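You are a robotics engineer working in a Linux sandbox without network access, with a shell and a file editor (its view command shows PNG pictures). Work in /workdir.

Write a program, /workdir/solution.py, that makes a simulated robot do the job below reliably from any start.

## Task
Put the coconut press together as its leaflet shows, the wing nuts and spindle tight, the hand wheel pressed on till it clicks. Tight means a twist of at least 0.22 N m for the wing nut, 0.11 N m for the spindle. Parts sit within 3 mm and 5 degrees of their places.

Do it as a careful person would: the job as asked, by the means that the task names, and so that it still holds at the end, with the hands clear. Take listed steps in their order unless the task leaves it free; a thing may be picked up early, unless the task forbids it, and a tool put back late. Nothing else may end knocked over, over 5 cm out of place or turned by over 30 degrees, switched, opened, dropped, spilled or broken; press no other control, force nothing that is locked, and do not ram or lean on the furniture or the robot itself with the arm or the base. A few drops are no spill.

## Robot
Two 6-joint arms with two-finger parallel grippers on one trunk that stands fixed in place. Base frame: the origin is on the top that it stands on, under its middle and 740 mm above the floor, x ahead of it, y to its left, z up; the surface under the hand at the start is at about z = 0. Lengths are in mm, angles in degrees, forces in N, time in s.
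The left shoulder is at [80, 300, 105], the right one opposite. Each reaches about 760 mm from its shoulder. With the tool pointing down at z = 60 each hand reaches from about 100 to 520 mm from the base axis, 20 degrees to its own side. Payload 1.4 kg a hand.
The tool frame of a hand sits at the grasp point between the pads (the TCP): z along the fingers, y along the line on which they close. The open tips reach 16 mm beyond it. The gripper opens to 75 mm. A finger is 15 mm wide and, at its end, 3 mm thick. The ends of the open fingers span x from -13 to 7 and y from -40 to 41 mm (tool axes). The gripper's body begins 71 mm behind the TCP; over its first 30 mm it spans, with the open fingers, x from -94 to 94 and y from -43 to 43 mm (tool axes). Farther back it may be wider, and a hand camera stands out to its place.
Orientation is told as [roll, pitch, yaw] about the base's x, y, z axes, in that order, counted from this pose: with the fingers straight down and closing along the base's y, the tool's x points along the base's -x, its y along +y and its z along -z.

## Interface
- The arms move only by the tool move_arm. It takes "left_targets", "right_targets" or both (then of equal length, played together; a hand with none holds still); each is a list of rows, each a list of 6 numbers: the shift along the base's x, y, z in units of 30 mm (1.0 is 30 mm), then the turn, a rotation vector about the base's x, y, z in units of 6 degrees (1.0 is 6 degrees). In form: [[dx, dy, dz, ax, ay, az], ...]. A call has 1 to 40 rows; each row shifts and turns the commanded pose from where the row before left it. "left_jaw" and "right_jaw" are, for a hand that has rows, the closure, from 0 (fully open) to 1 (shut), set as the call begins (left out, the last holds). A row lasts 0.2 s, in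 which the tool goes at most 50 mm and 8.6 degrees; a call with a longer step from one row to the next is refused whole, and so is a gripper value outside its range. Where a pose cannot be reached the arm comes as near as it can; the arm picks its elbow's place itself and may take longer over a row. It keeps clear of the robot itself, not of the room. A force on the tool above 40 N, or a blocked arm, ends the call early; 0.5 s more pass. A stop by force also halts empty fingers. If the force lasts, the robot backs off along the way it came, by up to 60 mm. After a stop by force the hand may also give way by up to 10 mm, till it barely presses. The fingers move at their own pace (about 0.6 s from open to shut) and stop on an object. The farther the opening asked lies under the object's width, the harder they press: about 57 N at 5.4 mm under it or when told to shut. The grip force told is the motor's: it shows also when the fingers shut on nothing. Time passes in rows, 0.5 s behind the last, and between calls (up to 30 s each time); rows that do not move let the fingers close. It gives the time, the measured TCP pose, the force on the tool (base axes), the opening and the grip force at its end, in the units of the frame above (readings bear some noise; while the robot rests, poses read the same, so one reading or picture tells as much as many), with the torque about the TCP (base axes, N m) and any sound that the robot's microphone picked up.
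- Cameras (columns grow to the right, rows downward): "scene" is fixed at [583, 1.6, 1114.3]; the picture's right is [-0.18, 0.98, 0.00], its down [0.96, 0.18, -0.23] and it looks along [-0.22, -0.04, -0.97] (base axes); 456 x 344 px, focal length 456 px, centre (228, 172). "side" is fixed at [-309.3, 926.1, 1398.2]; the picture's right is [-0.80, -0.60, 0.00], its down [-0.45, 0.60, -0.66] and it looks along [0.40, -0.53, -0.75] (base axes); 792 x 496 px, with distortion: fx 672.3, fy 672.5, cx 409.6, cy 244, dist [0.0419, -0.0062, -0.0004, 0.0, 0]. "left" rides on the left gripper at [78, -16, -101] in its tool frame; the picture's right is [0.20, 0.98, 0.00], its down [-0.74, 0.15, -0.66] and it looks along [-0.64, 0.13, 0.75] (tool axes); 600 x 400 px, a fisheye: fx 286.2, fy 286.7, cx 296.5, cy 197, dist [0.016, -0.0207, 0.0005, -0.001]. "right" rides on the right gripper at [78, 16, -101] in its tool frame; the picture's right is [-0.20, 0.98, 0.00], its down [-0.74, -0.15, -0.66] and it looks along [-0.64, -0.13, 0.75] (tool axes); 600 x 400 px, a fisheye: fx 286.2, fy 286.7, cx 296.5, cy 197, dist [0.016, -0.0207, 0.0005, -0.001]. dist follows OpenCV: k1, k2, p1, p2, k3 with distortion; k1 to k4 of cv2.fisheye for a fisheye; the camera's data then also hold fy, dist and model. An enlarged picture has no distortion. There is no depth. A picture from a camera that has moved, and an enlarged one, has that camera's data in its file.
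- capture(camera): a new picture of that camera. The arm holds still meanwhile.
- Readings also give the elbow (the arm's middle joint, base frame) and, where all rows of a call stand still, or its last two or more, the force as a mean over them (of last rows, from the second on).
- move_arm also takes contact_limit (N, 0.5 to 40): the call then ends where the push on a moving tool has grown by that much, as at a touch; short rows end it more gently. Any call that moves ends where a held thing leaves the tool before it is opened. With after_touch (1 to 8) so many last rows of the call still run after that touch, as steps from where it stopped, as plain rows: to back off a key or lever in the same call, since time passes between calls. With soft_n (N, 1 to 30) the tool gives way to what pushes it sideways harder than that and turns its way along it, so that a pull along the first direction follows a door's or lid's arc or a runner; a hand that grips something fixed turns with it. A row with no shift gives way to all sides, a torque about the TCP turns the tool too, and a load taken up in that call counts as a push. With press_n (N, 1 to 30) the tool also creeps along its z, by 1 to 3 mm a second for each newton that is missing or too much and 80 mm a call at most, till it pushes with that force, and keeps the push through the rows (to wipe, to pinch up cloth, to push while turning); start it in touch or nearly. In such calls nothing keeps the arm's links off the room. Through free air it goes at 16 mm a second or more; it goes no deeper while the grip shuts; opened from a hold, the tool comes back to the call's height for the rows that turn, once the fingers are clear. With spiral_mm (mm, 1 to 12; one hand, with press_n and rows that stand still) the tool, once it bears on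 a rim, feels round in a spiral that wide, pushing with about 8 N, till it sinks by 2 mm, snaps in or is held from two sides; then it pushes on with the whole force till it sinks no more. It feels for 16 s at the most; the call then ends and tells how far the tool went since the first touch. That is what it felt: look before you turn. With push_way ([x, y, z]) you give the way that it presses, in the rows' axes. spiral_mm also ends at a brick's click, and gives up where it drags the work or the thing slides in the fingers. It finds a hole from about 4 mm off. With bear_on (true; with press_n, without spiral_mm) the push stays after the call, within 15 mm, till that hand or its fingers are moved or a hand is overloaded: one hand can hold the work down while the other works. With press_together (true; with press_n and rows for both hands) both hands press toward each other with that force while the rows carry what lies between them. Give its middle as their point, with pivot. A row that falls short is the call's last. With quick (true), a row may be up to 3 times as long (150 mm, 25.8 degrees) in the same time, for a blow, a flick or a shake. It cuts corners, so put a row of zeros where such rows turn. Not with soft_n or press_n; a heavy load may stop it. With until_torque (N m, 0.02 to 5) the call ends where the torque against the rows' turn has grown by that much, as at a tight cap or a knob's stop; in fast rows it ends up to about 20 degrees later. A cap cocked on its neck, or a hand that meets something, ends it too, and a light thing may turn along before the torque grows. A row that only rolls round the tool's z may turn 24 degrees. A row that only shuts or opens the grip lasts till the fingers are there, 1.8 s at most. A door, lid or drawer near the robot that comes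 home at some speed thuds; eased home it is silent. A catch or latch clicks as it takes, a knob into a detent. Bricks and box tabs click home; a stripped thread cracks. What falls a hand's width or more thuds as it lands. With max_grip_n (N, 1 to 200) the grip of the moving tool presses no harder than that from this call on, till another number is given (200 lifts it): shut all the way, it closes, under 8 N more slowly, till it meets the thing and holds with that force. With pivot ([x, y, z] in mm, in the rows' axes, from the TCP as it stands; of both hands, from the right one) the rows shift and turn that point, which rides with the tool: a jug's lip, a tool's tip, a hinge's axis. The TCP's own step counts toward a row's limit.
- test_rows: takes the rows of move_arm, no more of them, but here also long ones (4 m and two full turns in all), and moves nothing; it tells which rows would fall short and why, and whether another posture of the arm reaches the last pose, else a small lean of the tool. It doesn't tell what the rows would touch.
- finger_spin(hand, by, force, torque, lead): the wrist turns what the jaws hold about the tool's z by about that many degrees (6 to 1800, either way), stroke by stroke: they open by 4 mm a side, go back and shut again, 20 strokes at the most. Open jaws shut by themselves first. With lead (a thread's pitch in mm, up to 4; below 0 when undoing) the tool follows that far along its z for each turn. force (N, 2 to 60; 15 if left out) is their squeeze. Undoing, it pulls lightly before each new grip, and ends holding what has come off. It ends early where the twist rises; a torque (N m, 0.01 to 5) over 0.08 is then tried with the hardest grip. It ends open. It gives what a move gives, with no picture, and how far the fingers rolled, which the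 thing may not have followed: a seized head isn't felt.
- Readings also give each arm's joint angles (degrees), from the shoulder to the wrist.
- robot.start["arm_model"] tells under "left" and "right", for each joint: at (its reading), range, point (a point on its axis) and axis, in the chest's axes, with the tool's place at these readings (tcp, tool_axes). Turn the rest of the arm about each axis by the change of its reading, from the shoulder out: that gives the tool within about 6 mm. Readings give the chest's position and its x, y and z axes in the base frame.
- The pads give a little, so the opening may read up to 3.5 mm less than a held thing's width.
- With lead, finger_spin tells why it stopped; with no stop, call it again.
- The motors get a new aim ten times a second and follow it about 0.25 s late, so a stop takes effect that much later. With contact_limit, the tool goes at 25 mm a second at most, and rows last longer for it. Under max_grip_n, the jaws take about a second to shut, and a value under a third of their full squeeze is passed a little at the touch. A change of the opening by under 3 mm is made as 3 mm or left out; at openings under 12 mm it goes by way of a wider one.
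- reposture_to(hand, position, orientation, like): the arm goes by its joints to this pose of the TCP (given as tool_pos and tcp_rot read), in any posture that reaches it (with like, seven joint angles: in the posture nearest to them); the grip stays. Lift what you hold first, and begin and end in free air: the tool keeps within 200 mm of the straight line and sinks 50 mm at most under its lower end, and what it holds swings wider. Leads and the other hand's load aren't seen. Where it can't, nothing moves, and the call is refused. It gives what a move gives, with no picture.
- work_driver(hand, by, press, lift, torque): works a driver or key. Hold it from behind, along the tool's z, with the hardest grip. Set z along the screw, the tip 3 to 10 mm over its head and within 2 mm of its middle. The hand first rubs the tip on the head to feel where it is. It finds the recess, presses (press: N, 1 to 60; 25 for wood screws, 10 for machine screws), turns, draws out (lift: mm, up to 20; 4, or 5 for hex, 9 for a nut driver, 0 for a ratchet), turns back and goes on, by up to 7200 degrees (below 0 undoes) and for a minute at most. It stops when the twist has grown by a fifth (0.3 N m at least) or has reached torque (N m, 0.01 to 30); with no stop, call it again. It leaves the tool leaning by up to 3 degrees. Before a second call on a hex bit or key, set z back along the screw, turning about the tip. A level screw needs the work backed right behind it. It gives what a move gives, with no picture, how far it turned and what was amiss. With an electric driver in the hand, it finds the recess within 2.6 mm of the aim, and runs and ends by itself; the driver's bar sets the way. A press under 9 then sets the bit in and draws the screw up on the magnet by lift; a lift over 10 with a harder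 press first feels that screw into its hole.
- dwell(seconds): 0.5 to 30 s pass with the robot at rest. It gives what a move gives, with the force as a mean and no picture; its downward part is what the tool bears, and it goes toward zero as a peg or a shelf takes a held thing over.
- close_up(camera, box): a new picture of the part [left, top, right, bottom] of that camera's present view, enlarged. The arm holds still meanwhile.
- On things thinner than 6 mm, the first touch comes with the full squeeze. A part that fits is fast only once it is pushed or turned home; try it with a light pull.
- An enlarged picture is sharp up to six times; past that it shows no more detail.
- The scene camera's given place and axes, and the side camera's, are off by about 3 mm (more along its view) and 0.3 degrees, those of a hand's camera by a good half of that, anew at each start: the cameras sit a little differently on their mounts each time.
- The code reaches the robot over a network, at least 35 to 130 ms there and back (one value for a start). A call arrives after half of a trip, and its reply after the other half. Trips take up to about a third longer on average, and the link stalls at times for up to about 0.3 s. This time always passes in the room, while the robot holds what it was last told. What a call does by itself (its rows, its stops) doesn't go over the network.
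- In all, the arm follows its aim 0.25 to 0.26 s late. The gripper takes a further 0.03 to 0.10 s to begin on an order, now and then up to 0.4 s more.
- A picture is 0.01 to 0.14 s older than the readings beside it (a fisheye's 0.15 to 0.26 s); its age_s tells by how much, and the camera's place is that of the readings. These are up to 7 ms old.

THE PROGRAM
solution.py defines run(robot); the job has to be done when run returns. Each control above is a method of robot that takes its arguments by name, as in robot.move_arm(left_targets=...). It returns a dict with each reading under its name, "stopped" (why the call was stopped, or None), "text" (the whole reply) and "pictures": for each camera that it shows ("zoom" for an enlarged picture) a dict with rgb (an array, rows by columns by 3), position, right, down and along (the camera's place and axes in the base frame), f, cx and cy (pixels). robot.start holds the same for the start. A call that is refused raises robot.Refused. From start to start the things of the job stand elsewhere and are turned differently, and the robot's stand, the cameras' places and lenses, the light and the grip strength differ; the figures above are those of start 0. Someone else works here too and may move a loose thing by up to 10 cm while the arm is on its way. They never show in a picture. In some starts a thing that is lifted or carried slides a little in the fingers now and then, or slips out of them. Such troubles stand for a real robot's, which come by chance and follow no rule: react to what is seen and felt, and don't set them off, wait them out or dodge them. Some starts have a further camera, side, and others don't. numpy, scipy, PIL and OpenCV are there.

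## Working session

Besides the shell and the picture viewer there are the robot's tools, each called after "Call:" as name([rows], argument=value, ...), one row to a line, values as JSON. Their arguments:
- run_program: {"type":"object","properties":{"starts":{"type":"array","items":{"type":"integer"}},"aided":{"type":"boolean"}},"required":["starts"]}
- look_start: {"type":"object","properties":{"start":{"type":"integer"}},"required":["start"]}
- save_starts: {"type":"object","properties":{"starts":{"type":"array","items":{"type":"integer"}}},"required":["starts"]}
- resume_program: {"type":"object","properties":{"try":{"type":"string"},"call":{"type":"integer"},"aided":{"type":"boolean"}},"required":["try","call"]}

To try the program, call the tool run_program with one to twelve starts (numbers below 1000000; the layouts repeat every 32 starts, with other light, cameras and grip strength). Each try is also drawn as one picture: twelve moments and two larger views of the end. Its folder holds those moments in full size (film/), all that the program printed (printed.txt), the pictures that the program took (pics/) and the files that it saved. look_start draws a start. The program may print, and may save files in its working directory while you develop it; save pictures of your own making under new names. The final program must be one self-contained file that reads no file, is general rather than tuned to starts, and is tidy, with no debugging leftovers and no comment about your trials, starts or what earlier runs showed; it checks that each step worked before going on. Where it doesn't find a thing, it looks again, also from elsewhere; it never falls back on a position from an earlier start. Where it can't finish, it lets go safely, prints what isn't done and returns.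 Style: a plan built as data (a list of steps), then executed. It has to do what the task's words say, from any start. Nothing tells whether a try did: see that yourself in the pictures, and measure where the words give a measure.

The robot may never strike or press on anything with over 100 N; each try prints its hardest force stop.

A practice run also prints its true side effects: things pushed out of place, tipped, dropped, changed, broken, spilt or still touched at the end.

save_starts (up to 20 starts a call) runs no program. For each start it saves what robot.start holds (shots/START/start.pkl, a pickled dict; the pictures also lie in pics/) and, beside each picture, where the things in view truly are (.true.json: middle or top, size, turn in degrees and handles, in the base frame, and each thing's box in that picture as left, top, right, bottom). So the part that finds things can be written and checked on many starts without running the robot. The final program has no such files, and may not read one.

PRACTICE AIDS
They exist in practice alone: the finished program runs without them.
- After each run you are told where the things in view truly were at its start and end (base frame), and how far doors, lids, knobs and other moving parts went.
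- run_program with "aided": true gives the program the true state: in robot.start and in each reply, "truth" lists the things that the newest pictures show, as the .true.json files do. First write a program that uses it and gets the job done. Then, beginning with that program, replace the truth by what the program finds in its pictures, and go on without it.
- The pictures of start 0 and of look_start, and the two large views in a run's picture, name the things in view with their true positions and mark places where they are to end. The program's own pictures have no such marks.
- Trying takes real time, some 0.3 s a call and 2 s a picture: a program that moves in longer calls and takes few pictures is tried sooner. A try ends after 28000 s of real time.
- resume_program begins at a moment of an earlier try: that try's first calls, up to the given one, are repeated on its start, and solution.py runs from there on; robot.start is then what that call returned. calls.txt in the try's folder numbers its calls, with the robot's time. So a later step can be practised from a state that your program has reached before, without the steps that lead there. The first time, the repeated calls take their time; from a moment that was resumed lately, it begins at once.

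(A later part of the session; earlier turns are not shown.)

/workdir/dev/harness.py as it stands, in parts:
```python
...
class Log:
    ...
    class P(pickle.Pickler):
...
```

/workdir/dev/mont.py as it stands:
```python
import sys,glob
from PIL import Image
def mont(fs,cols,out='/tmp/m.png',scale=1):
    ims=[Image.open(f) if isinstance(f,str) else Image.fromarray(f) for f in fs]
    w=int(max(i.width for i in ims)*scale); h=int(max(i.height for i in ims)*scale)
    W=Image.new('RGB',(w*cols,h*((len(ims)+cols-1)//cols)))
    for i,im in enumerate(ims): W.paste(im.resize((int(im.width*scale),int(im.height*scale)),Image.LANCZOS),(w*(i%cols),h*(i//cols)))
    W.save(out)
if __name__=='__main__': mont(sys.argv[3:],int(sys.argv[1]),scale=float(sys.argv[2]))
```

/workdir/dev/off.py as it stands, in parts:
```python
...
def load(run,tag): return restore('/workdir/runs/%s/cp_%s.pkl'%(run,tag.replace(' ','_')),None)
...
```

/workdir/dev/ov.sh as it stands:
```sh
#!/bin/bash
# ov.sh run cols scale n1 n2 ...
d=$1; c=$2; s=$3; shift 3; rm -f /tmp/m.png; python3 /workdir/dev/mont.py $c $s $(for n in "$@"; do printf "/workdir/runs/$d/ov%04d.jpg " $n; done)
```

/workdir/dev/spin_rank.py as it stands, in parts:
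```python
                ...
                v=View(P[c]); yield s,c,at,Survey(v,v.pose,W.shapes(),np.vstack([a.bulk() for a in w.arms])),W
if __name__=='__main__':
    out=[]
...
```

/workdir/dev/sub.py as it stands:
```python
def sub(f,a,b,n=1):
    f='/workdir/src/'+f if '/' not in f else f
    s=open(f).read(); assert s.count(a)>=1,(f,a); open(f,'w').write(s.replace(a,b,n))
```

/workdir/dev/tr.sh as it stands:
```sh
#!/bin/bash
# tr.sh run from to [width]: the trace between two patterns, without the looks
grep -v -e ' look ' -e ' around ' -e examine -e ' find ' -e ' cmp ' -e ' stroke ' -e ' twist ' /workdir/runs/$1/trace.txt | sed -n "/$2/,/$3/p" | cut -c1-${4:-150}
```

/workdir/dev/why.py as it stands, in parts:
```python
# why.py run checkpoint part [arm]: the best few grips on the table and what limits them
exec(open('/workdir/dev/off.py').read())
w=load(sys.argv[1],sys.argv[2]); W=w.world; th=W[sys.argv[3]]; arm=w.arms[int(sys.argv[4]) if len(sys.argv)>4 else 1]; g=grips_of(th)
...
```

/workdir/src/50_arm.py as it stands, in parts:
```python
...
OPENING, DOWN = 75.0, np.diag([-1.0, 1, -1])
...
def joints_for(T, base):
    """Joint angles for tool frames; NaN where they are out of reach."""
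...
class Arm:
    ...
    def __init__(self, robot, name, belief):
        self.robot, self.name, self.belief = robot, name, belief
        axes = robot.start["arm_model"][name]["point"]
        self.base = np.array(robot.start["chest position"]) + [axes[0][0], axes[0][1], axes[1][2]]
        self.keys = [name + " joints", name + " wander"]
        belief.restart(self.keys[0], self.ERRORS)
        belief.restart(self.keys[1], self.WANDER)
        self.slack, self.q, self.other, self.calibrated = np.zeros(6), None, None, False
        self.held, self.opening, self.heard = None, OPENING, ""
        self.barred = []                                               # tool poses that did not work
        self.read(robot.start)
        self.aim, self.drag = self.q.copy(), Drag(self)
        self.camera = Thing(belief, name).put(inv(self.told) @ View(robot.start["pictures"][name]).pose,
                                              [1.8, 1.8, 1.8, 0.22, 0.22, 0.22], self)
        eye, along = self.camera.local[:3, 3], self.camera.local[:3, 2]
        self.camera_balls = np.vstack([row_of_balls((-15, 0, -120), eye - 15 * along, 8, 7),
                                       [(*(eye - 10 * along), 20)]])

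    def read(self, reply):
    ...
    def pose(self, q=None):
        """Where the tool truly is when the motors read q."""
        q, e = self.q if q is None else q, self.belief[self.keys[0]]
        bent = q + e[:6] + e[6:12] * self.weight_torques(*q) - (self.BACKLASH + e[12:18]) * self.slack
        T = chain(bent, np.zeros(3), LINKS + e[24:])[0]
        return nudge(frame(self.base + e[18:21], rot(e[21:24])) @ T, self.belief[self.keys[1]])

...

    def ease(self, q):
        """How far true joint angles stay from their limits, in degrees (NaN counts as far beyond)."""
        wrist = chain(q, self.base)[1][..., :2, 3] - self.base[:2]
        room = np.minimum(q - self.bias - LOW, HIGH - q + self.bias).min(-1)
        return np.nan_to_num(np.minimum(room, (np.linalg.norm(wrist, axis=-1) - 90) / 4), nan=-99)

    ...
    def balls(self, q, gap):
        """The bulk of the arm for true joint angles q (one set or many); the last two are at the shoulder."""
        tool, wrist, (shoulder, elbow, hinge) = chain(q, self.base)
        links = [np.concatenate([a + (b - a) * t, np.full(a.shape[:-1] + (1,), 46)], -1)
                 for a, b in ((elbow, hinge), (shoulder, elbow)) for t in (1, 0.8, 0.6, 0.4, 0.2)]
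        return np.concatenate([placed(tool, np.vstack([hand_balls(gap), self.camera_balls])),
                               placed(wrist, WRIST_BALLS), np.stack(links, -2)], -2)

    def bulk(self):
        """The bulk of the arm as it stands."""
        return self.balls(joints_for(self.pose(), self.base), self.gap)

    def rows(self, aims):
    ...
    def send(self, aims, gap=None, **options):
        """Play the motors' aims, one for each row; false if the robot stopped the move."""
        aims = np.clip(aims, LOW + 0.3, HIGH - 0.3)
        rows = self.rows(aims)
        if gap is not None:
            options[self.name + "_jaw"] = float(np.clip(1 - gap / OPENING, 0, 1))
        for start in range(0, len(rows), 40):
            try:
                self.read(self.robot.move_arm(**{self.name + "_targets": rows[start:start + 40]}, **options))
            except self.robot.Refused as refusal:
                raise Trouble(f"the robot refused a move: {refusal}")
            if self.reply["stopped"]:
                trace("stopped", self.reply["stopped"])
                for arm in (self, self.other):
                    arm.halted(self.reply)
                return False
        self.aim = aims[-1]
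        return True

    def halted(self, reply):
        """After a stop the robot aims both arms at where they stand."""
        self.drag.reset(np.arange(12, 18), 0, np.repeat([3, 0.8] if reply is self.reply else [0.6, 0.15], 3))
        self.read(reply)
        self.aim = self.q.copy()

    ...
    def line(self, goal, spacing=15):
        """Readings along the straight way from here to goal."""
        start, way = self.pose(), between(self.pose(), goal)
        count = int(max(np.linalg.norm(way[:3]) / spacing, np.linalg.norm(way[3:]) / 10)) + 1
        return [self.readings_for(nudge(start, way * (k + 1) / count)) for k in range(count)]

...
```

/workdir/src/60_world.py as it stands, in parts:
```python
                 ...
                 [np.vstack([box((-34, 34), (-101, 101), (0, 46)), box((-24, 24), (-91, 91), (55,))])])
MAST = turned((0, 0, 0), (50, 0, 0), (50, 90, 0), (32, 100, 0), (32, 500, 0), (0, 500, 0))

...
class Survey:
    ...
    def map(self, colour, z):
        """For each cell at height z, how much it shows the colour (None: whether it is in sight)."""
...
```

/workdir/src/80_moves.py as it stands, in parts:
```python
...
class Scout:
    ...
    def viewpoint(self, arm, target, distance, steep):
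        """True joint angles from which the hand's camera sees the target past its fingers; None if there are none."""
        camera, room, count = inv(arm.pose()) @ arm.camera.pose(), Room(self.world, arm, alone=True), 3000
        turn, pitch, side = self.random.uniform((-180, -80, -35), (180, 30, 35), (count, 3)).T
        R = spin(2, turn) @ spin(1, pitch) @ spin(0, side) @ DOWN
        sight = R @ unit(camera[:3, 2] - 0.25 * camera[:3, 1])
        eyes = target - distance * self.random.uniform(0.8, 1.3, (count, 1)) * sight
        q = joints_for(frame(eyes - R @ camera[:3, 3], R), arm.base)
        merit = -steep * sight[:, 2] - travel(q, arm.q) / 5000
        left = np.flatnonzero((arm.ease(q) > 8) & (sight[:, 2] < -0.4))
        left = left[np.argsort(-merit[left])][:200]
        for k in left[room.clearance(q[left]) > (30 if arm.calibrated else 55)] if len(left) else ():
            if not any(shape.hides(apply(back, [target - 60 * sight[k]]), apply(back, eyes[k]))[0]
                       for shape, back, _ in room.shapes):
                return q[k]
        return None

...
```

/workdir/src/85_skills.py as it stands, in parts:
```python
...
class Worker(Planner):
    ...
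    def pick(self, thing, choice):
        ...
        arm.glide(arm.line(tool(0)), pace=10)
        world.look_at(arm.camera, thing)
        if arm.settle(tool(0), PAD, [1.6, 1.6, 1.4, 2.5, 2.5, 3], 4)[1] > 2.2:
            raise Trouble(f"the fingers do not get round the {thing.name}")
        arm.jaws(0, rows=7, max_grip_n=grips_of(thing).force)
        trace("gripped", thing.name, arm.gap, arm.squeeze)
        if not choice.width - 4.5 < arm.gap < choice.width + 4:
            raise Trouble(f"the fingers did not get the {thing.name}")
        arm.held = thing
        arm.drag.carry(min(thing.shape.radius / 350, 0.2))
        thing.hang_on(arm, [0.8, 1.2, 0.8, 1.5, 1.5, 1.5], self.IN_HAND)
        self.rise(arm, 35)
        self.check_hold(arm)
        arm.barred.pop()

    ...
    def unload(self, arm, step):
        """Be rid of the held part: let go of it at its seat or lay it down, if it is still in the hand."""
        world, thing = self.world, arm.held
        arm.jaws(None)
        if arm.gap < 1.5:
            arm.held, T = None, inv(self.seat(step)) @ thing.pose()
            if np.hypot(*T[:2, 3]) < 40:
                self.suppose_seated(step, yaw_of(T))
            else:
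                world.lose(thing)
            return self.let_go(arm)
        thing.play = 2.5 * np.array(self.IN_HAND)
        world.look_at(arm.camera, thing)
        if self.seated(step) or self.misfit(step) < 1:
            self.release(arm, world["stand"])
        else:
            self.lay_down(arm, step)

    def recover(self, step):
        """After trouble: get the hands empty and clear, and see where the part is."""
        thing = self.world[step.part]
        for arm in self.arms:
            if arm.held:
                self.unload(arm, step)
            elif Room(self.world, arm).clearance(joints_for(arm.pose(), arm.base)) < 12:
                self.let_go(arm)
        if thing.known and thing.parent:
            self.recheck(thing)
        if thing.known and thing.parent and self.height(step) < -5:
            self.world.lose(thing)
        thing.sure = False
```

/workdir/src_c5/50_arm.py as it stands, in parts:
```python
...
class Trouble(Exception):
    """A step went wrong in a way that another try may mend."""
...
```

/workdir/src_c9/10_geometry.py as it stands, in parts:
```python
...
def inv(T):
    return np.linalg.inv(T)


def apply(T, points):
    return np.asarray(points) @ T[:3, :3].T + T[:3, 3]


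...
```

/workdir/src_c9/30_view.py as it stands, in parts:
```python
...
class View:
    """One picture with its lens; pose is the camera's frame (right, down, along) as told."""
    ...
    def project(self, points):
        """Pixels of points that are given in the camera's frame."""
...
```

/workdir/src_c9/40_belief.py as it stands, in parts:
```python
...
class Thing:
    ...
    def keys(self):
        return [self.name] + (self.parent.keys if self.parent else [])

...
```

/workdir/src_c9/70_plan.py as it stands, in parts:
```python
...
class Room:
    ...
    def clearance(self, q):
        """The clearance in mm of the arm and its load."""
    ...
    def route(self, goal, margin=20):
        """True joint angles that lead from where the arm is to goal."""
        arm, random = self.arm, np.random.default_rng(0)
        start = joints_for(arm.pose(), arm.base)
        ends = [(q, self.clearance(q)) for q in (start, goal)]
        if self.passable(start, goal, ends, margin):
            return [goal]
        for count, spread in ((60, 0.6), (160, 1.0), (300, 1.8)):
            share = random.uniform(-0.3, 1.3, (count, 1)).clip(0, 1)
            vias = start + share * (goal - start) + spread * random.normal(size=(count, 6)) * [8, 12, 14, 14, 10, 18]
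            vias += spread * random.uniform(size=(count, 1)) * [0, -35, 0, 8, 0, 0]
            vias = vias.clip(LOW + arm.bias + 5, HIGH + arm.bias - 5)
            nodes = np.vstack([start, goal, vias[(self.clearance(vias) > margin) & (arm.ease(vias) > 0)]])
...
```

```bash
cd /workdir && dev/tr.sh 033_start86 '.' 'DROP beaker' 160 | grep -v -e settle | sed 's/\.00//g' | head -40; python3 - <<'E'
import pickle
M=pickle.load(open('/workdir/runs/033_start86/moves.pkl','rb'))
c=0
for n,name,k,r in M:
    if name=='move_arm' and n<=292 and 'left_targets' in k:
        h='left'
        print(n,h,len(k[h+'_targets']),r[h+'_tool_pos'],r[h+'_tcp_rot'],r[h+'_joint angles'],r['stopped'], [x for x in r['text'].split('\n') if 'short' in x or 'reach' in x][:1])
E
```

```text
1 0 mount left 0.99 165 [-0.23 -2.10 -1.75 -0.17 -0.02 0.69] ov0001
2 0 mount right 0.99 161 [2.05 -1.19 -0.08 -0.07 -0 -0.37] ov0002
100 61 clutter [116 372 0] [460 632 90]
103 74 orient left 0.83 843 [-7.16 -9.83 -4.05 2.04 -0.86 -0.84] ov0079
103 74 calibrated left [-0.30 0.45 -0.01 1.65 -1.30 0.60]
109 77 calibrated left [-0.08 0.77 0.28 2.14 -1.01 0.71]
112 91 orient right 0.89 722 [5.89 8.50 0.58 -0.62 0.61 1.61] ov0093
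112 91 calibrated right [0.82 0.19 0.24 0.63 0.48 -0.67]
117 95 calibrated right [-0.30 0.19 0.37 1.69 0.55 -2.02]
132 141 explore [196 -344] 0.70 right ['block', 'wheel', 'spindle']
147 163 explore [184 40] 0.43 left ['spindle']
154 178 explore [416 -124] 0.27 right ['spindle']
160 188 explore [44 -152] 0.22 right ['spindle']
165 195 explore [456 -524] 0.21 right ['spindle']
171 203 drag 27.22 [0.05 -1.05 1.51 -0.89 -0.24 0.09] [-3.60 3 -2.40]
171 203 explore [612 -312] 0.19 right ['spindle']
178 217 explore [496 308] 0.17 left ['spindle']
184 222 explore [380 128] 0.14 left ['spindle']
190 230 explore [-80 424] 0.11 left ['spindle']
196 238 explore [500 592] 0.11 left ['spindle']
198 238 clutter [116 376 0] [452 632 90]
198 238 CHECKPOINT begun 198
198 238 CHECKPOINT beaker 198
198 238 explore [124 -360] 0.09 None ['spindle']
200 252 explore [-80 -384] 0.07 right ['spindle']
206 269 explore [-80 588] 0.06 left ['spindle']
211 269 explore [640 -92] 0.05 None ['spindle']
212 278 explore [628 492] 0.04 left ['spindle']
215 283 explore [376 128] 0.04 left ['spindle']
222 320 drag 68514.84 [1.43 50.71 -31.34 2.46 -27.73 -44.62] [3.50 2.30 -5]
222 320 explore [-40 -268] 0.03 left ['spindle']
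224 320 explore [640 -204] 0.03 None ['spindle']
226 324 drag 293719.15 [167.41 -22.67 56.21 -113.61 -6.45 -54.94] [1.40 -1.60 2]
227 331 explore [-80 -88] 0.03 right ['spindle']
232 331 explore [124 -356] 0.03 None ['spindle']
232 331 clutter [116 376 0] [448 632 90]
232 331 choose beaker stand right 3.27 52 10 [269.27 -25.68 8.11]
234 336 drag 10692.55 [83.19 -6.40 40.06 -113.53 -44.15 -88.70] [1.40 -1.40 3.50]
243 348 gripped beaker 51.50 12.40
245 350 hold beaker 51.50 12 [0.72 0.82 -0.22 -0.03 0.22 0.01]
7 left 26 [283.4, 523.4, 412.7] [179.3, -65.4, -134.4] [-45.1, -44.7, 0.0, 134.7, -24.6, 89.7, -0.2] None []
46 left 29 [372.8, 301.0, 420.7] [-179.3, -63.8, 179.8] [0.1, -45.0, 0.0, 134.4, -25.6, 90.6, 0.1] None []
66 left 33 [168.9, 595.9, 413.3] [179.6, -65.2, -110.1] [-70.0, -44.8, 0.0, 134.8, -24.7, 89.6, 0.0] None []
86 left 18 [356.0, 409.0, 411.7] [-179.4, -65.2, -160.5] [-20.4, -44.9, 0.0, 135.2, -25.1, 89.8, 0.4] None []
102 left 33 [335.6, 119.2, 193.0] [-13.3, 28.3, 85.0] [14.2, -8.9, 0.0, 108.4, 61.2, 65.3, 106.9] None []
104 left 10 [381.4, 281.1, 270.2] [-22.1, 25.0, 112.1] [-13.8, -12.4, 0.0, 94.2, 71.3, 70.5, 107.9] None []
110 left 28 [279.5, 515.8, 426.7] [-179.6, -62.2, -136.5] [-45.2, -45.8, 0.0, 134.7, -26.7, 88.9, 0.8] None []
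122 left 33 [211.7, 306.7, 100.0] [-3.1, 8.8, 13.9] [-8.3, -8.8, 0.0, 120.5, 76.6, 86.1, 5.5] None []
125 left 28 [280.0, 517.3, 425.5] [178.6, -62.2, -134.7] [-45.6, -45.5, 0.0, 135.0, -27.3, 88.3, 0.1] None []
147 left 34 [191.8, 73.6, 133.0] [-19.5, 28.1, 37.7] [31.3, -14.0, 0.0, 126.4, 57.3, 57.7, 76.9] None []
153 left 28 [278.2, 517.8, 428.3] [179.5, -61.7, -134.8] [-45.2, -45.5, 0.0, 134.8, -27.5, 89.5, 0.0] None []
178 left 30 [462.9, 341.2, 170.3] [-21.4, 29.4, 91.7] [-24.4, 19.0, 0.0, 84.4, 65.5, 55.7, 76.4] None []
184 left 10 [397.9, 156.8, 143.4] [-5.9, 30.0, 75.4] [3.6, 17.7, 0.0, 90.1, 71.8, 59.5, 80.7] None []
190 left 30 [-76.8, 424.3, 138.3] [2.3, 14.6, 40.7] [-111.4, -17.9, 0.0, 120.4, 80.2, 104.6, -70.6] None []
196 left 30 [491.8, 577.2, 146.6] [-16.9, 18.8, 144.5] [-41.7, 32.3, 0.0, 66.1, 60.4, 76.4, 108.2] None []
199 left 28 [279.4, 519.1, 426.8] [-180.0, -62.1, -135.5] [-45.4, -45.2, 0.0, 134.6, -27.3, 89.2, 0.4] None []
206 left 32 [-47.3, 610.4, 127.4] [-10.2, 29.0, -11.1] [-87.5, 12.4, 0.0, 100.6, 73.8, 119.9, -94.1] None []
212 left 33 [560.8, 479.7, 209.2] [-29.2, 28.2, 119.1] [-31.8, 31.6, 0.0, 60.9, 56.2, 64.2, 102.2] None []
215 left 18 [386.2, 144.7, 159.2] [-8.1, 26.5, 79.1] [7.1, 10.0, 0.0, 94.8, 68.1, 63.3, 89.8] None []
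221 left 40 [43.5, 121.0, 225.2] [24.3, -21.1, -144.4] [111.4, -35.1, 0.0, 109.1, 75.7, 99.6, -31.0] None []
222 left 32 [-50.5, 66.7, 265.2] [29.4, -20.4, -173.8] [126.1, -20.9, 0.0, 94.8, 71.3, 96.0, -44.2] None ["left hand out of reach, approached as far as the arm can: row 8 (row 8: the arm would meet the robot's body; short by 15.0 mm and 1.0 degrees)"]
225 left 40 [-46.4, 97.7, 320.0] [27.0, -26.5, 174.1] [119.0, -20.3, 0.0, 78.7, 85.9, 79.2, -56.9] None ['left hand out of reach, approached as far as the arm can: row 3 (row 3: joint 4 at its end (1 is at the shoulder); short by 21.0 mm and 5.0 degrees)']
226 left 20 [-41.8, 109.8, 327.5] [29.3, -26.1, 174.0] [121.8, -22.9, 0.0, 78.7, 86.4, 82.4, -54.7] None ['left hand out of reach, approached as far as the arm can: row 2 (row 2: joint 4 at its end (1 is at the shoulder); short by 19.0 mm and 4.0 degrees)']
233 left 40 [-13.3, 91.4, 323.2] [30.2, -26.9, 174.1] [107.0, -23.1, 0.0, 80.3, 86.4, 73.3, -66.0] None ['left hand out of reach, approached as far as the arm can: row 1 (row 1: joint 4 at its end (1 is at the shoulder); short by 7.0 mm and 1.0 degrees)']
234 left 35 [132.0, 135.0, 324.1] [47.8, -34.9, -158.4] [37.3, -39.2, 0.0, 94.4, 86.4, 44.6, -88.6] None ['left hand out of reach, approached as far as the arm can: row 10 (row 10: joint 4 at its end (1 is at the shoulder); short by 9.0 mm and 2.0 degrees)']
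259 left 40 [133.6, 128.7, 319.5] [47.4, -36.5, -160.0] [36.7, -37.7, 0.0, 95.2, 86.5, 42.2, -90.5] None ['left hand out of reach, approached as far as the arm can: row 1 (row 1: joint 4 at its end (1 is at the shoulder); short by 17.0 mm and 5.0 degrees)']
260 left 10 [118.9, 156.3, 334.6] [55.6, -31.3, -158.4] [32.8, -47.7, 0.0, 96.5, 85.3, 44.1, -88.4] None ['left hand out of reach, approached as far as the arm can: row 2 (row 2: joint 4 at its end (1 is at the shoulder); short by 14.0 mm and 3.0 degrees)']
269 left 40 [120.4, 156.2, 333.8] [55.5, -31.1, -158.2] [32.2, -47.7, 0.0, 96.7, 85.4, 43.9, -89.0] None ['left hand out of reach, approached as far as the arm can: row 1 (row 1: joint 4 at its end (1 is at the shoulder); short by 20.0 mm and 5.0 degrees)']
270 left 16 [121.4, 157.1, 333.5] [55.5, -31.0, -157.6] [31.9, -47.7, 0.0, 96.7, 85.3, 44.0, -88.9] None ['left hand out of reach, approached as far as the arm can: row 1 (row 1: joint 4 at its end (1 is at the shoulder); short by 20.0 mm and 5.0 degrees)']
274 left 40 [120.5, 156.0, 332.7] [55.1, -31.5, -157.9] [32.2, -47.5, 0.0, 96.7, 85.6, 43.8, -88.8] None ['left hand out of reach, approached as far as the arm can: row 1 (row 1: joint 4 at its end (1 is at the shoulder); short by 21.0 mm and 6.0 degrees)']
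275 left 16 [124.6, 157.1, 332.2] [54.8, -31.5, -156.5] [31.2, -47.2, 0.0, 96.7, 85.4, 44.1, -88.7] None ['left hand out of reach, approached as far as the arm can: row 1 (row 1: joint 4 at its end (1 is at the shoulder); short by 18.0 mm and 4.0 degrees)']
282 left 40 [127.2, 152.3, 328.6] [53.3, -32.8, -156.8] [31.5, -45.5, 0.0, 96.7, 85.8, 43.4, -89.2] None ['left hand out of reach, approached as far as the arm can: row 1 (row 1: joint 4 at its end (1 is at the shoulder); short by 16.0 mm and 5.0 degrees)']
283 left 16 [131.0, 153.7, 329.1] [53.4, -32.6, -155.5] [30.3, -45.6, 0.0, 96.7, 85.7, 43.6, -89.1] None ['left hand out of reach, approached as far as the arm can: row 1 (row 1: joint 4 at its end (1 is at the shoulder); short by 18.0 mm and 4.0 degrees)']
290 left 40 [132.4, 150.4, 326.4] [52.1, -33.7, -155.7] [30.6, -44.2, 0.0, 96.6, 86.1, 43.0, -89.5] None ['left hand out of reach, approached as far as the arm can: row 1 (row 1: joint 4 at its end (1 is at the shoulder); short by 17.0 mm and 5.0 degrees)']
291 left 14 [94.3, 170.7, 308.7] [46.6, -39.1, -148.8] [57.0, -53.8, 0.0, 101.8, 78.9, 62.9, -60.6] None ["left hand out of reach, approached as far as the arm can: row 2 (row 2: the arm can't take that pose from this posture; short by 25.0 mm and 6.0 degrees)"]
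```

```bash
cd /workdir && python3 - <<'E'
import pickle,glob,collections,re
M=pickle.load(open('/workdir/runs/033_start86/moves.pkl','rb'))
for n,name,k,r in M:
    if n in (222,): print(r['text'][:520]); print([x for x in r.keys() if not x.startswith(('left_','right_'))])
C=collections.Counter()
for f in glob.glob('/workdir/runs/03[123]*/moves.pkl'):
    for n,name,k,r in pickle.load(open(f,'rb')):
        if name=='move_arm':
            for x in r['text'].split('\n'):
                if 'short' in x or 'reach' in x: C[f.split('/')[3]]+=1
print(C)
E
sed -n '/explore \[456.00 -524/,/explore \[612/p' runs/033_start86/trace.txt | cut -c1-170; grep -e 'find .* spindle' -e 'examine .* spindle' runs/033_start86/trace.txt | head -24 | cut -c1-150
```

```text
time: 320.3
left_tool_pos: [-50.5, 66.7, 265.2]
left_tcp_rot: [29.4, -20.4, -173.8]
left_force: [3.5, 2.3, -5.0]
left_ft_torque: [0.04, -0.16, -0.02]
left_finger_gap: 75.0
left_grip_force: 0.0
left_joint angles: [126.1, -20.9, 0.0, 94.8, 71.3, 96.0, -44.2]
left_elbow: [104.0, 359.9, 352.0]
left hand out of reach, approached as far as the arm can: row 8 (row 8: the arm would meet the robot's body; short by 15.0 mm and 1.0 degrees)
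right_tool_pos: [372.2, -295.3, 421.7]
right_tcp_rot: [177.5, -62.6, -175.9]
right_for
['stopped', 'text', 'time', 'left hand out of reach, approached as far as the arm can', "left joints allow a turn about the tool's z of", 'chest position', 'chest axes', 'truth']
Counter({'031_start66': 35, '033_start86': 35, '033_start98': 1, '031_start59': 1})
165 195 explore [456.00 -524.00] 0.21 right ['spindle']
166 195 around right crossbar 0.96 0.87 229 [-0.80 0.41 -0.82 -0.04 -0.15 -0.09] ov0178
166 195 around right piston 0.86 0.73 161 [0.29 0.36 -0.51 0.02 0.09 0.08] ov0179
166 195 around right block 1.00 1.00 99 [0.04 -0.12 -0.21 0.01 0.04 -0.02] ov0180
166 195 around right beaker 0.90 0.89 104 [-0.15 0.31 -0.39 -0.06 0.05 0.06] ov0181
166 195 around right stand 0.98 0.11 65 [-0.05 -0.02 0.19 0.03 -0.02 0.01] ov0182
166 195 around right wheel 0.97 1.00 41 [0.01 -0.02 -0.01 -0.00 -0.00 -0.00] ov0183
166 195 around right second nut 0.94 0.84 49 [0.45 0.39 -0.29 0.07 0.01 0.06] ov0184
168 195 examine right spindle 0.43 0.85 237 [441.67 -493.49 -90.00] ov0185
169 195 examine right spindle 0.60 1.00 278 [448.00 -537.67 120.00] ov0186
170 195 examine right spindle 0.32 0.93 245 [436.93 -527.16 97.50] ov0187
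170 195 find right spindle 0.14 [0.44 0.40 0.35]
171 203 drag 27.22 [0.05 -1.05 1.51 -0.89 -0.24 0.09] [-3.60 3.00 -2.40]
171 203 explore [612.00 -312.00] 0.19 right ['spindle']
28 14 examine scene spindle 0.71 0.23 31 [547.91 -367.91 -15.00] ov0024
29 14 examine scene spindle 0.77 0.33 44 [560.74 -360.84 -105.00] ov0025
30 14 examine scene spindle 0.63 0.19 29 [27.91 -403.91 97.50] ov0026
30 14 find scene spindle 0 [0.56 0.51 0.50]
34 14 examine side spindle 0.33 0.63 176 [17.58 225.49 -105.00] ov0028
35 14 examine side spindle 0.40 0.39 86 [492.09 -325.49 75.00] ov0029
36 14 examine side spindle 0.17 1.00 292 [390.33 313.49 -142.50] ov0030
36 14 find side spindle 0 [0.38 0.34 0.31]
54 34 examine scene spindle 0.34 0.50 80 [-22.51 466.42 -150.00] ov0044
55 34 examine scene spindle 0.45 0.44 67 [55.07 -536.09 180.00] ov0045
56 34 examine scene spindle 0.88 0.25 35 [557.58 431.07 -97.50] ov0046
56 34 find scene spindle 0 [0.54 0.53 0.51]
60 34 examine side spindle 0.47 0.18 51 [103.07 -7.07 -37.50] ov0049
61 34 examine side spindle 0.33 0.61 169 [135.16 -39.16 -30.00] ov0050
62 34 examine side spindle 0.85 0.05 13 [83.07 8.09 -37.50] ov0051
62 34 find side spindle 0 [0.44 0.37 0.28]
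75 49 examine scene spindle 0.37 0.69 107 [-0.93 -473.67 -7.50] ov0060
76 49 examine scene spindle 0.65 0.24 36 [159.16 201.49 -127.50] ov0061
77 49 examine scene spindle 0.57 0.70 98 [443.26 -495.07 -90.00] ov0062
77 49 find scene spindle 0.15 [0.50 0.50 0.47]
82 49 examine side spindle 0.32 0.77 153 [570.42 -388.84 -15.00] ov0066
83 49 examine side spindle 0.00 0.02 0 [540.74 227.07 67.50] ov0067
84 49 examine side spindle 0.00 0.00 0 [620.09 243.91 127.50] ov0068
84 49 find side spindle 0 [0.42 0.36 0.31]
```

```bash
cd /workdir && dev/ov.sh 033_start86 3 0.6 185 186 187; python3 - <<'E'
import pickle
for run in ('031_start66','033_start98','031_start59'):
    M=pickle.load(open('/workdir/runs/%s/moves.pkl'%run,'rb')); c=0
    for i,(n,name,k,r) in enumerate(M):
        if name=='move_arm' and 'short' in r['text'] and c<3:
            c+=1; h='left' if 'left_targets' in k else 'right'
            print(run,n,len(k[h+'_targets']),r[h+'_tool_pos'],[x for x in r['text'].split('\n') if 'short' in x][0][50:])
E
```

```text
031_start66 1243 40 [-13.3, 16.1, 584.1] arm can: row 29 (row 29: the arm would meet the robot's body; short by 32.0 mm and 3.0 degrees)
031_start66 1247 37 [-15.9, 20.1, 584.5] arm can: row 2 (row 2: the arm would meet the robot's body; short by 32.0 mm and 4.0 degrees)
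031_start66 1250 40 [-15.6, 20.0, 584.5] arm can: row 1 (row 1: the arm would meet the robot's body; short by 23.0 mm and 8.0 degrees)
033_start98 232 37 [151.0, -217.4, 78.8] rm can: row 35 (row 35: the arm would meet the robot's body; short by 6.0 mm and 1.0 degrees)
031_start59 1184 38 [176.5, -258.4, 98.2] rm can: row 36 (row 36: the arm would meet the other arm; short by 4.0 mm and 0.0 degrees)
```

View /tmp/m.png

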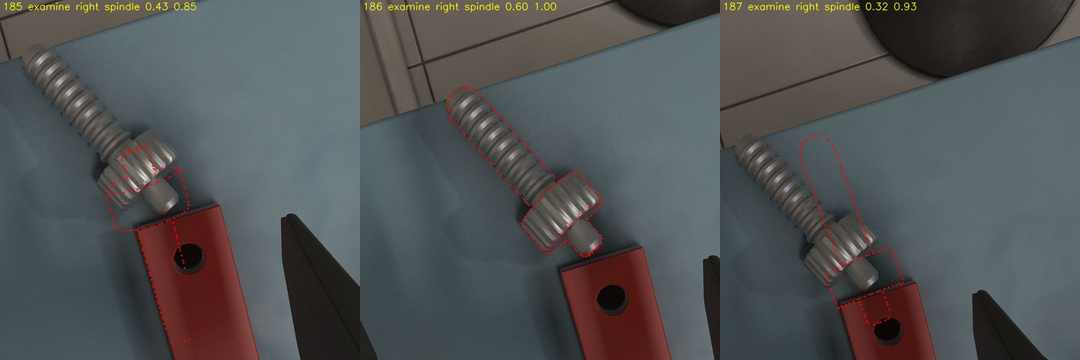

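```bash
cd /workdir && cat > /tmp/e.py <<'E'
exec(open('/workdir/dev/sub.py').read())
sub('50_arm.py','''                    arm.halted(self.reply)
                return False
''','''                    arm.halted(self.reply)
                return False
            if "out of reach" in self.reply["text"]:
                self.halted(self.reply)
                raise Trouble(f"the {self.name} arm fell short")
''')
sub('50_arm.py','''self.held, self.opening, self.heard = None, OPENING, ""''','''self.held, self.width, self.opening, self.heard = None, 0.0, OPENING, ""''')
sub('85_skills.py','''        arm.held = thing
''','''        arm.held, arm.width = thing, arm.gap
''')
sub('85_skills.py','''        if arm.gap < 1.5:
''','''        if arm.gap < 1.5 or (arm.gap < arm.width - 4 and arm.squeeze < 3):
''')
sub('60_world.py','(32, 500, 0), (0, 500, 0))','(32, 900, 0), (0, 900, 0))')
sub('80_moves.py','''(arm.ease(q) > 8) & (sight[:, 2] < -0.4))''','''(arm.ease(q) > 8) & (sight[:, 2] < -0.4) & (np.abs(q[:, 0]) < 110))''')
sub('70_plan.py','''        start = joints_for(arm.pose(), arm.base)
''','''        start = arm.joints()
''')
sub('50_arm.py','''        return self.balls(joints_for(self.pose(), self.base), self.gap)
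''','''        return self.balls(self.joints(), self.gap)
''')
sub('50_arm.py','''    def ease(self, q):''','''    def joints(self):
        """The true joint angles."""
        q = joints_for(self.pose(), self.base)
        return self.q + self.bias if np.isnan(q).any() else q

    def ease(self, q):''')
sub('85_skills.py','clearance(joints_for(arm.pose(), arm.base))','clearance(arm.joints())')
E
python3 /tmp/e.py; grep -n "out of reach" runs/03[123]*/calls.txt | head -3 | cut -c1-200; cat > dev/samples.py <<'E'
exec(open('/workdir/dev/off.py').read())
SAMPLES=sorted(glob.glob('/workdir/runs/03[3-9]*/sample_*.pkl'))
def sample(k): return pickle.load(open(SAMPLES[k],'rb'))
if __name__=='__main__':
    ims=[]
    for k in map(int,sys.argv[1:]):
        s=sample(k); v=[v for v in s['views'] if v['camera'] in('left','right')]
        if not v: continue
        v=v[0]; im=cv2.resize((v['zoom'] or v['whole'])['rgb'],(200,200),interpolation=cv2.INTER_AREA)[...,::-1].copy()
        cv2.putText(im,'%d %s %d z%d'%(k,s['part'].split()[-1],s['truth']['tilt'],s['truth']['centre'][2]),(2,12),0,.42,(0,255,255),1,cv2.LINE_AA); ims.append(im)
    ims+=[ims[0]*0]*(-len(ims)%7); cv2.imwrite('/tmp/m.png',np.vstack([np.hstack(ims[i:i+7]) for i in range(0,len(ims),7)]))
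E
python3 dev/samples.py $(seq 0 34)
```

```text
(no output)
```

View /tmp/m.png

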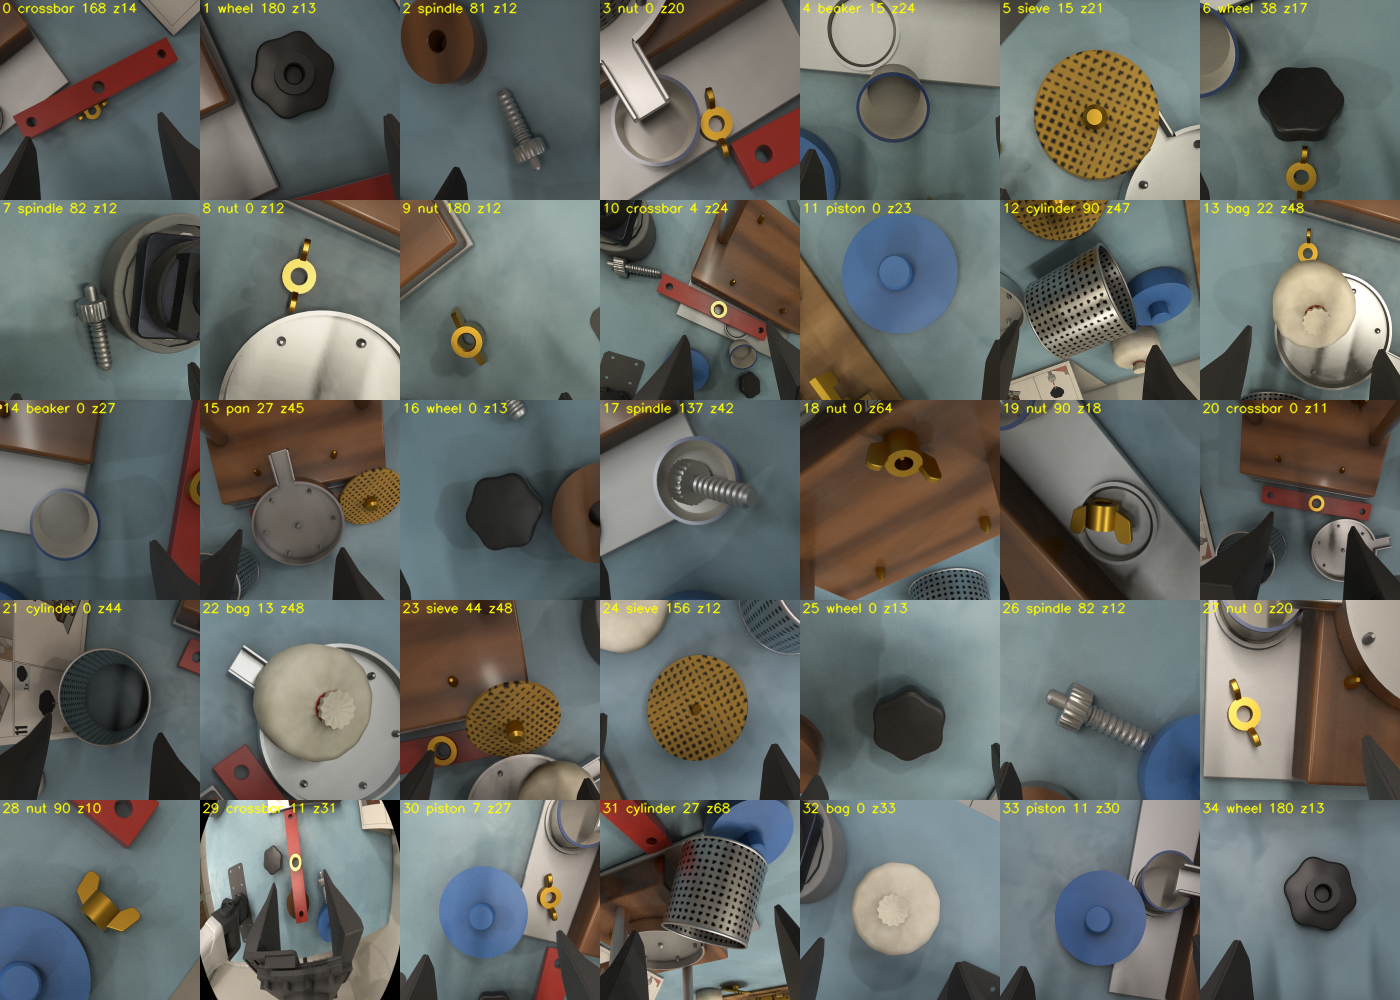

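```bash
cd /workdir && cat src/45_hand.py | head -50; cat > /tmp/z.py <<'E'
exec(open('/workdir/dev/samples.py').read().split("if __name__")[0])
ims=[]
for k in (1,34,24,0,9):
    s=sample(k); v=[v for v in s['views'] if v['camera'] in('left','right')][1]
    V=View(v['zoom'] or v['whole']); c=np.array(s['truth']['centre'],float); P=apply(inv(v['pose']),c); uv=V.project(P); sc=V.f[0]/P[2]
    h=int(sc*(30 if k!=0 else 50)); im=cv2.getRectSubPix(V.rgb,(2*h,2*h),tuple(uv)); im=cv2.resize((255*(im/255)**.6).astype(np.uint8),(280,280))
    for r in (5,10,15): cv2.line(im,(140-int(r*sc*140/h),275-r//2),(140+int(r*sc*140/h),275-r//2),(255,0,0))
    ims.append(im[...,::-1])
cv2.imwrite('/tmp/m.png',np.hstack(ims))
E
python3 /tmp/z.py
```

```text
# ---------------------------------------------------------------- the robot's bulk, as balls (x, y, z, radius)

FINGER = np.array([(14.5, -8, 6.5, 3), (4, -14, 7, 4), (-2, -19, 7, 5), (-22, -32, 8, 8.5), (-40, -48, 9, 15),
                   (-50, -94, 9, 20), (-63, -96, 9, 24)])          # z, x from, x to, thickness


def finger_balls():
    """The finger on the +y side of shut jaws."""
    balls = []
    for z in (14.5, 11.5, 8, 4, 0, -5, -11, -18, -26, -35, -46, -60):
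        low, high, thick = (np.interp(-z, -FINGER[:, 0], FINGER[:, k]) for k in (1, 2, 3))
        r = thick / 2
        count = int(np.ceil((high - low - thick) / max(thick, 4))) + 1
        balls += [(x, r, z, r) for x in np.linspace(low + r, high - r, count)]
    return np.array(balls)


def row_of_balls(a, b, radius, count):
    return np.c_[np.linspace(a, b, count), np.full(count, radius)]


FINGER_BALLS = finger_balls()
PALM_BALLS = np.vstack([np.c_[box((-82, -56, -30, -4), (-33, -11, 11, 33), (-84,)), np.full(16, 16)],
                        row_of_balls((-44, 0, -110), (-44, 0, -166), 32, 3), [(-82, 0, -110, 16)]])
WRIST_BALLS = np.array([(-40, 0, -5, 38), (-72, 0, 0, 38), (-45, 0, -45, 34), (0, 0, -74, 42)])


def placed(T, balls):
    """Balls carried by a frame, or by each of several."""
    centres = balls[:, :3] @ np.swapaxes(T[..., :3, :3], -1, -2) + T[..., None, :3, 3]
    return np.concatenate([centres, np.broadcast_to(balls[:, 3:], centres.shape[:-1] + (1,))], -1)


def hand_balls(gap):
    finger = FINGER_BALLS + [0, gap / 2, 0, 0]
    return np.vstack([finger, finger * [1, -1, 1, 1], PALM_BALLS])


def make_fingers():
    """The edges of the open fingers that the hand's camera sees."""
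    outer = ((8.2, 39.0, 12), (6.4, 42.5, -2), (9.3, 46.1, -24), (9.2, 54.5, -44))
    inner = ((-7, 37.5, 12), (-18.6, 37.5, -2), (-31.6, 37.5, -22), (-44, 37.5, -40))
    lines = [[(x, side * y, z) for x, y, z in line] for side in (-1, 1) for line in (outer, inner)]
    return Shape([], [box((-94, 6), (-43, 43), (-100, -71))], lines)
```

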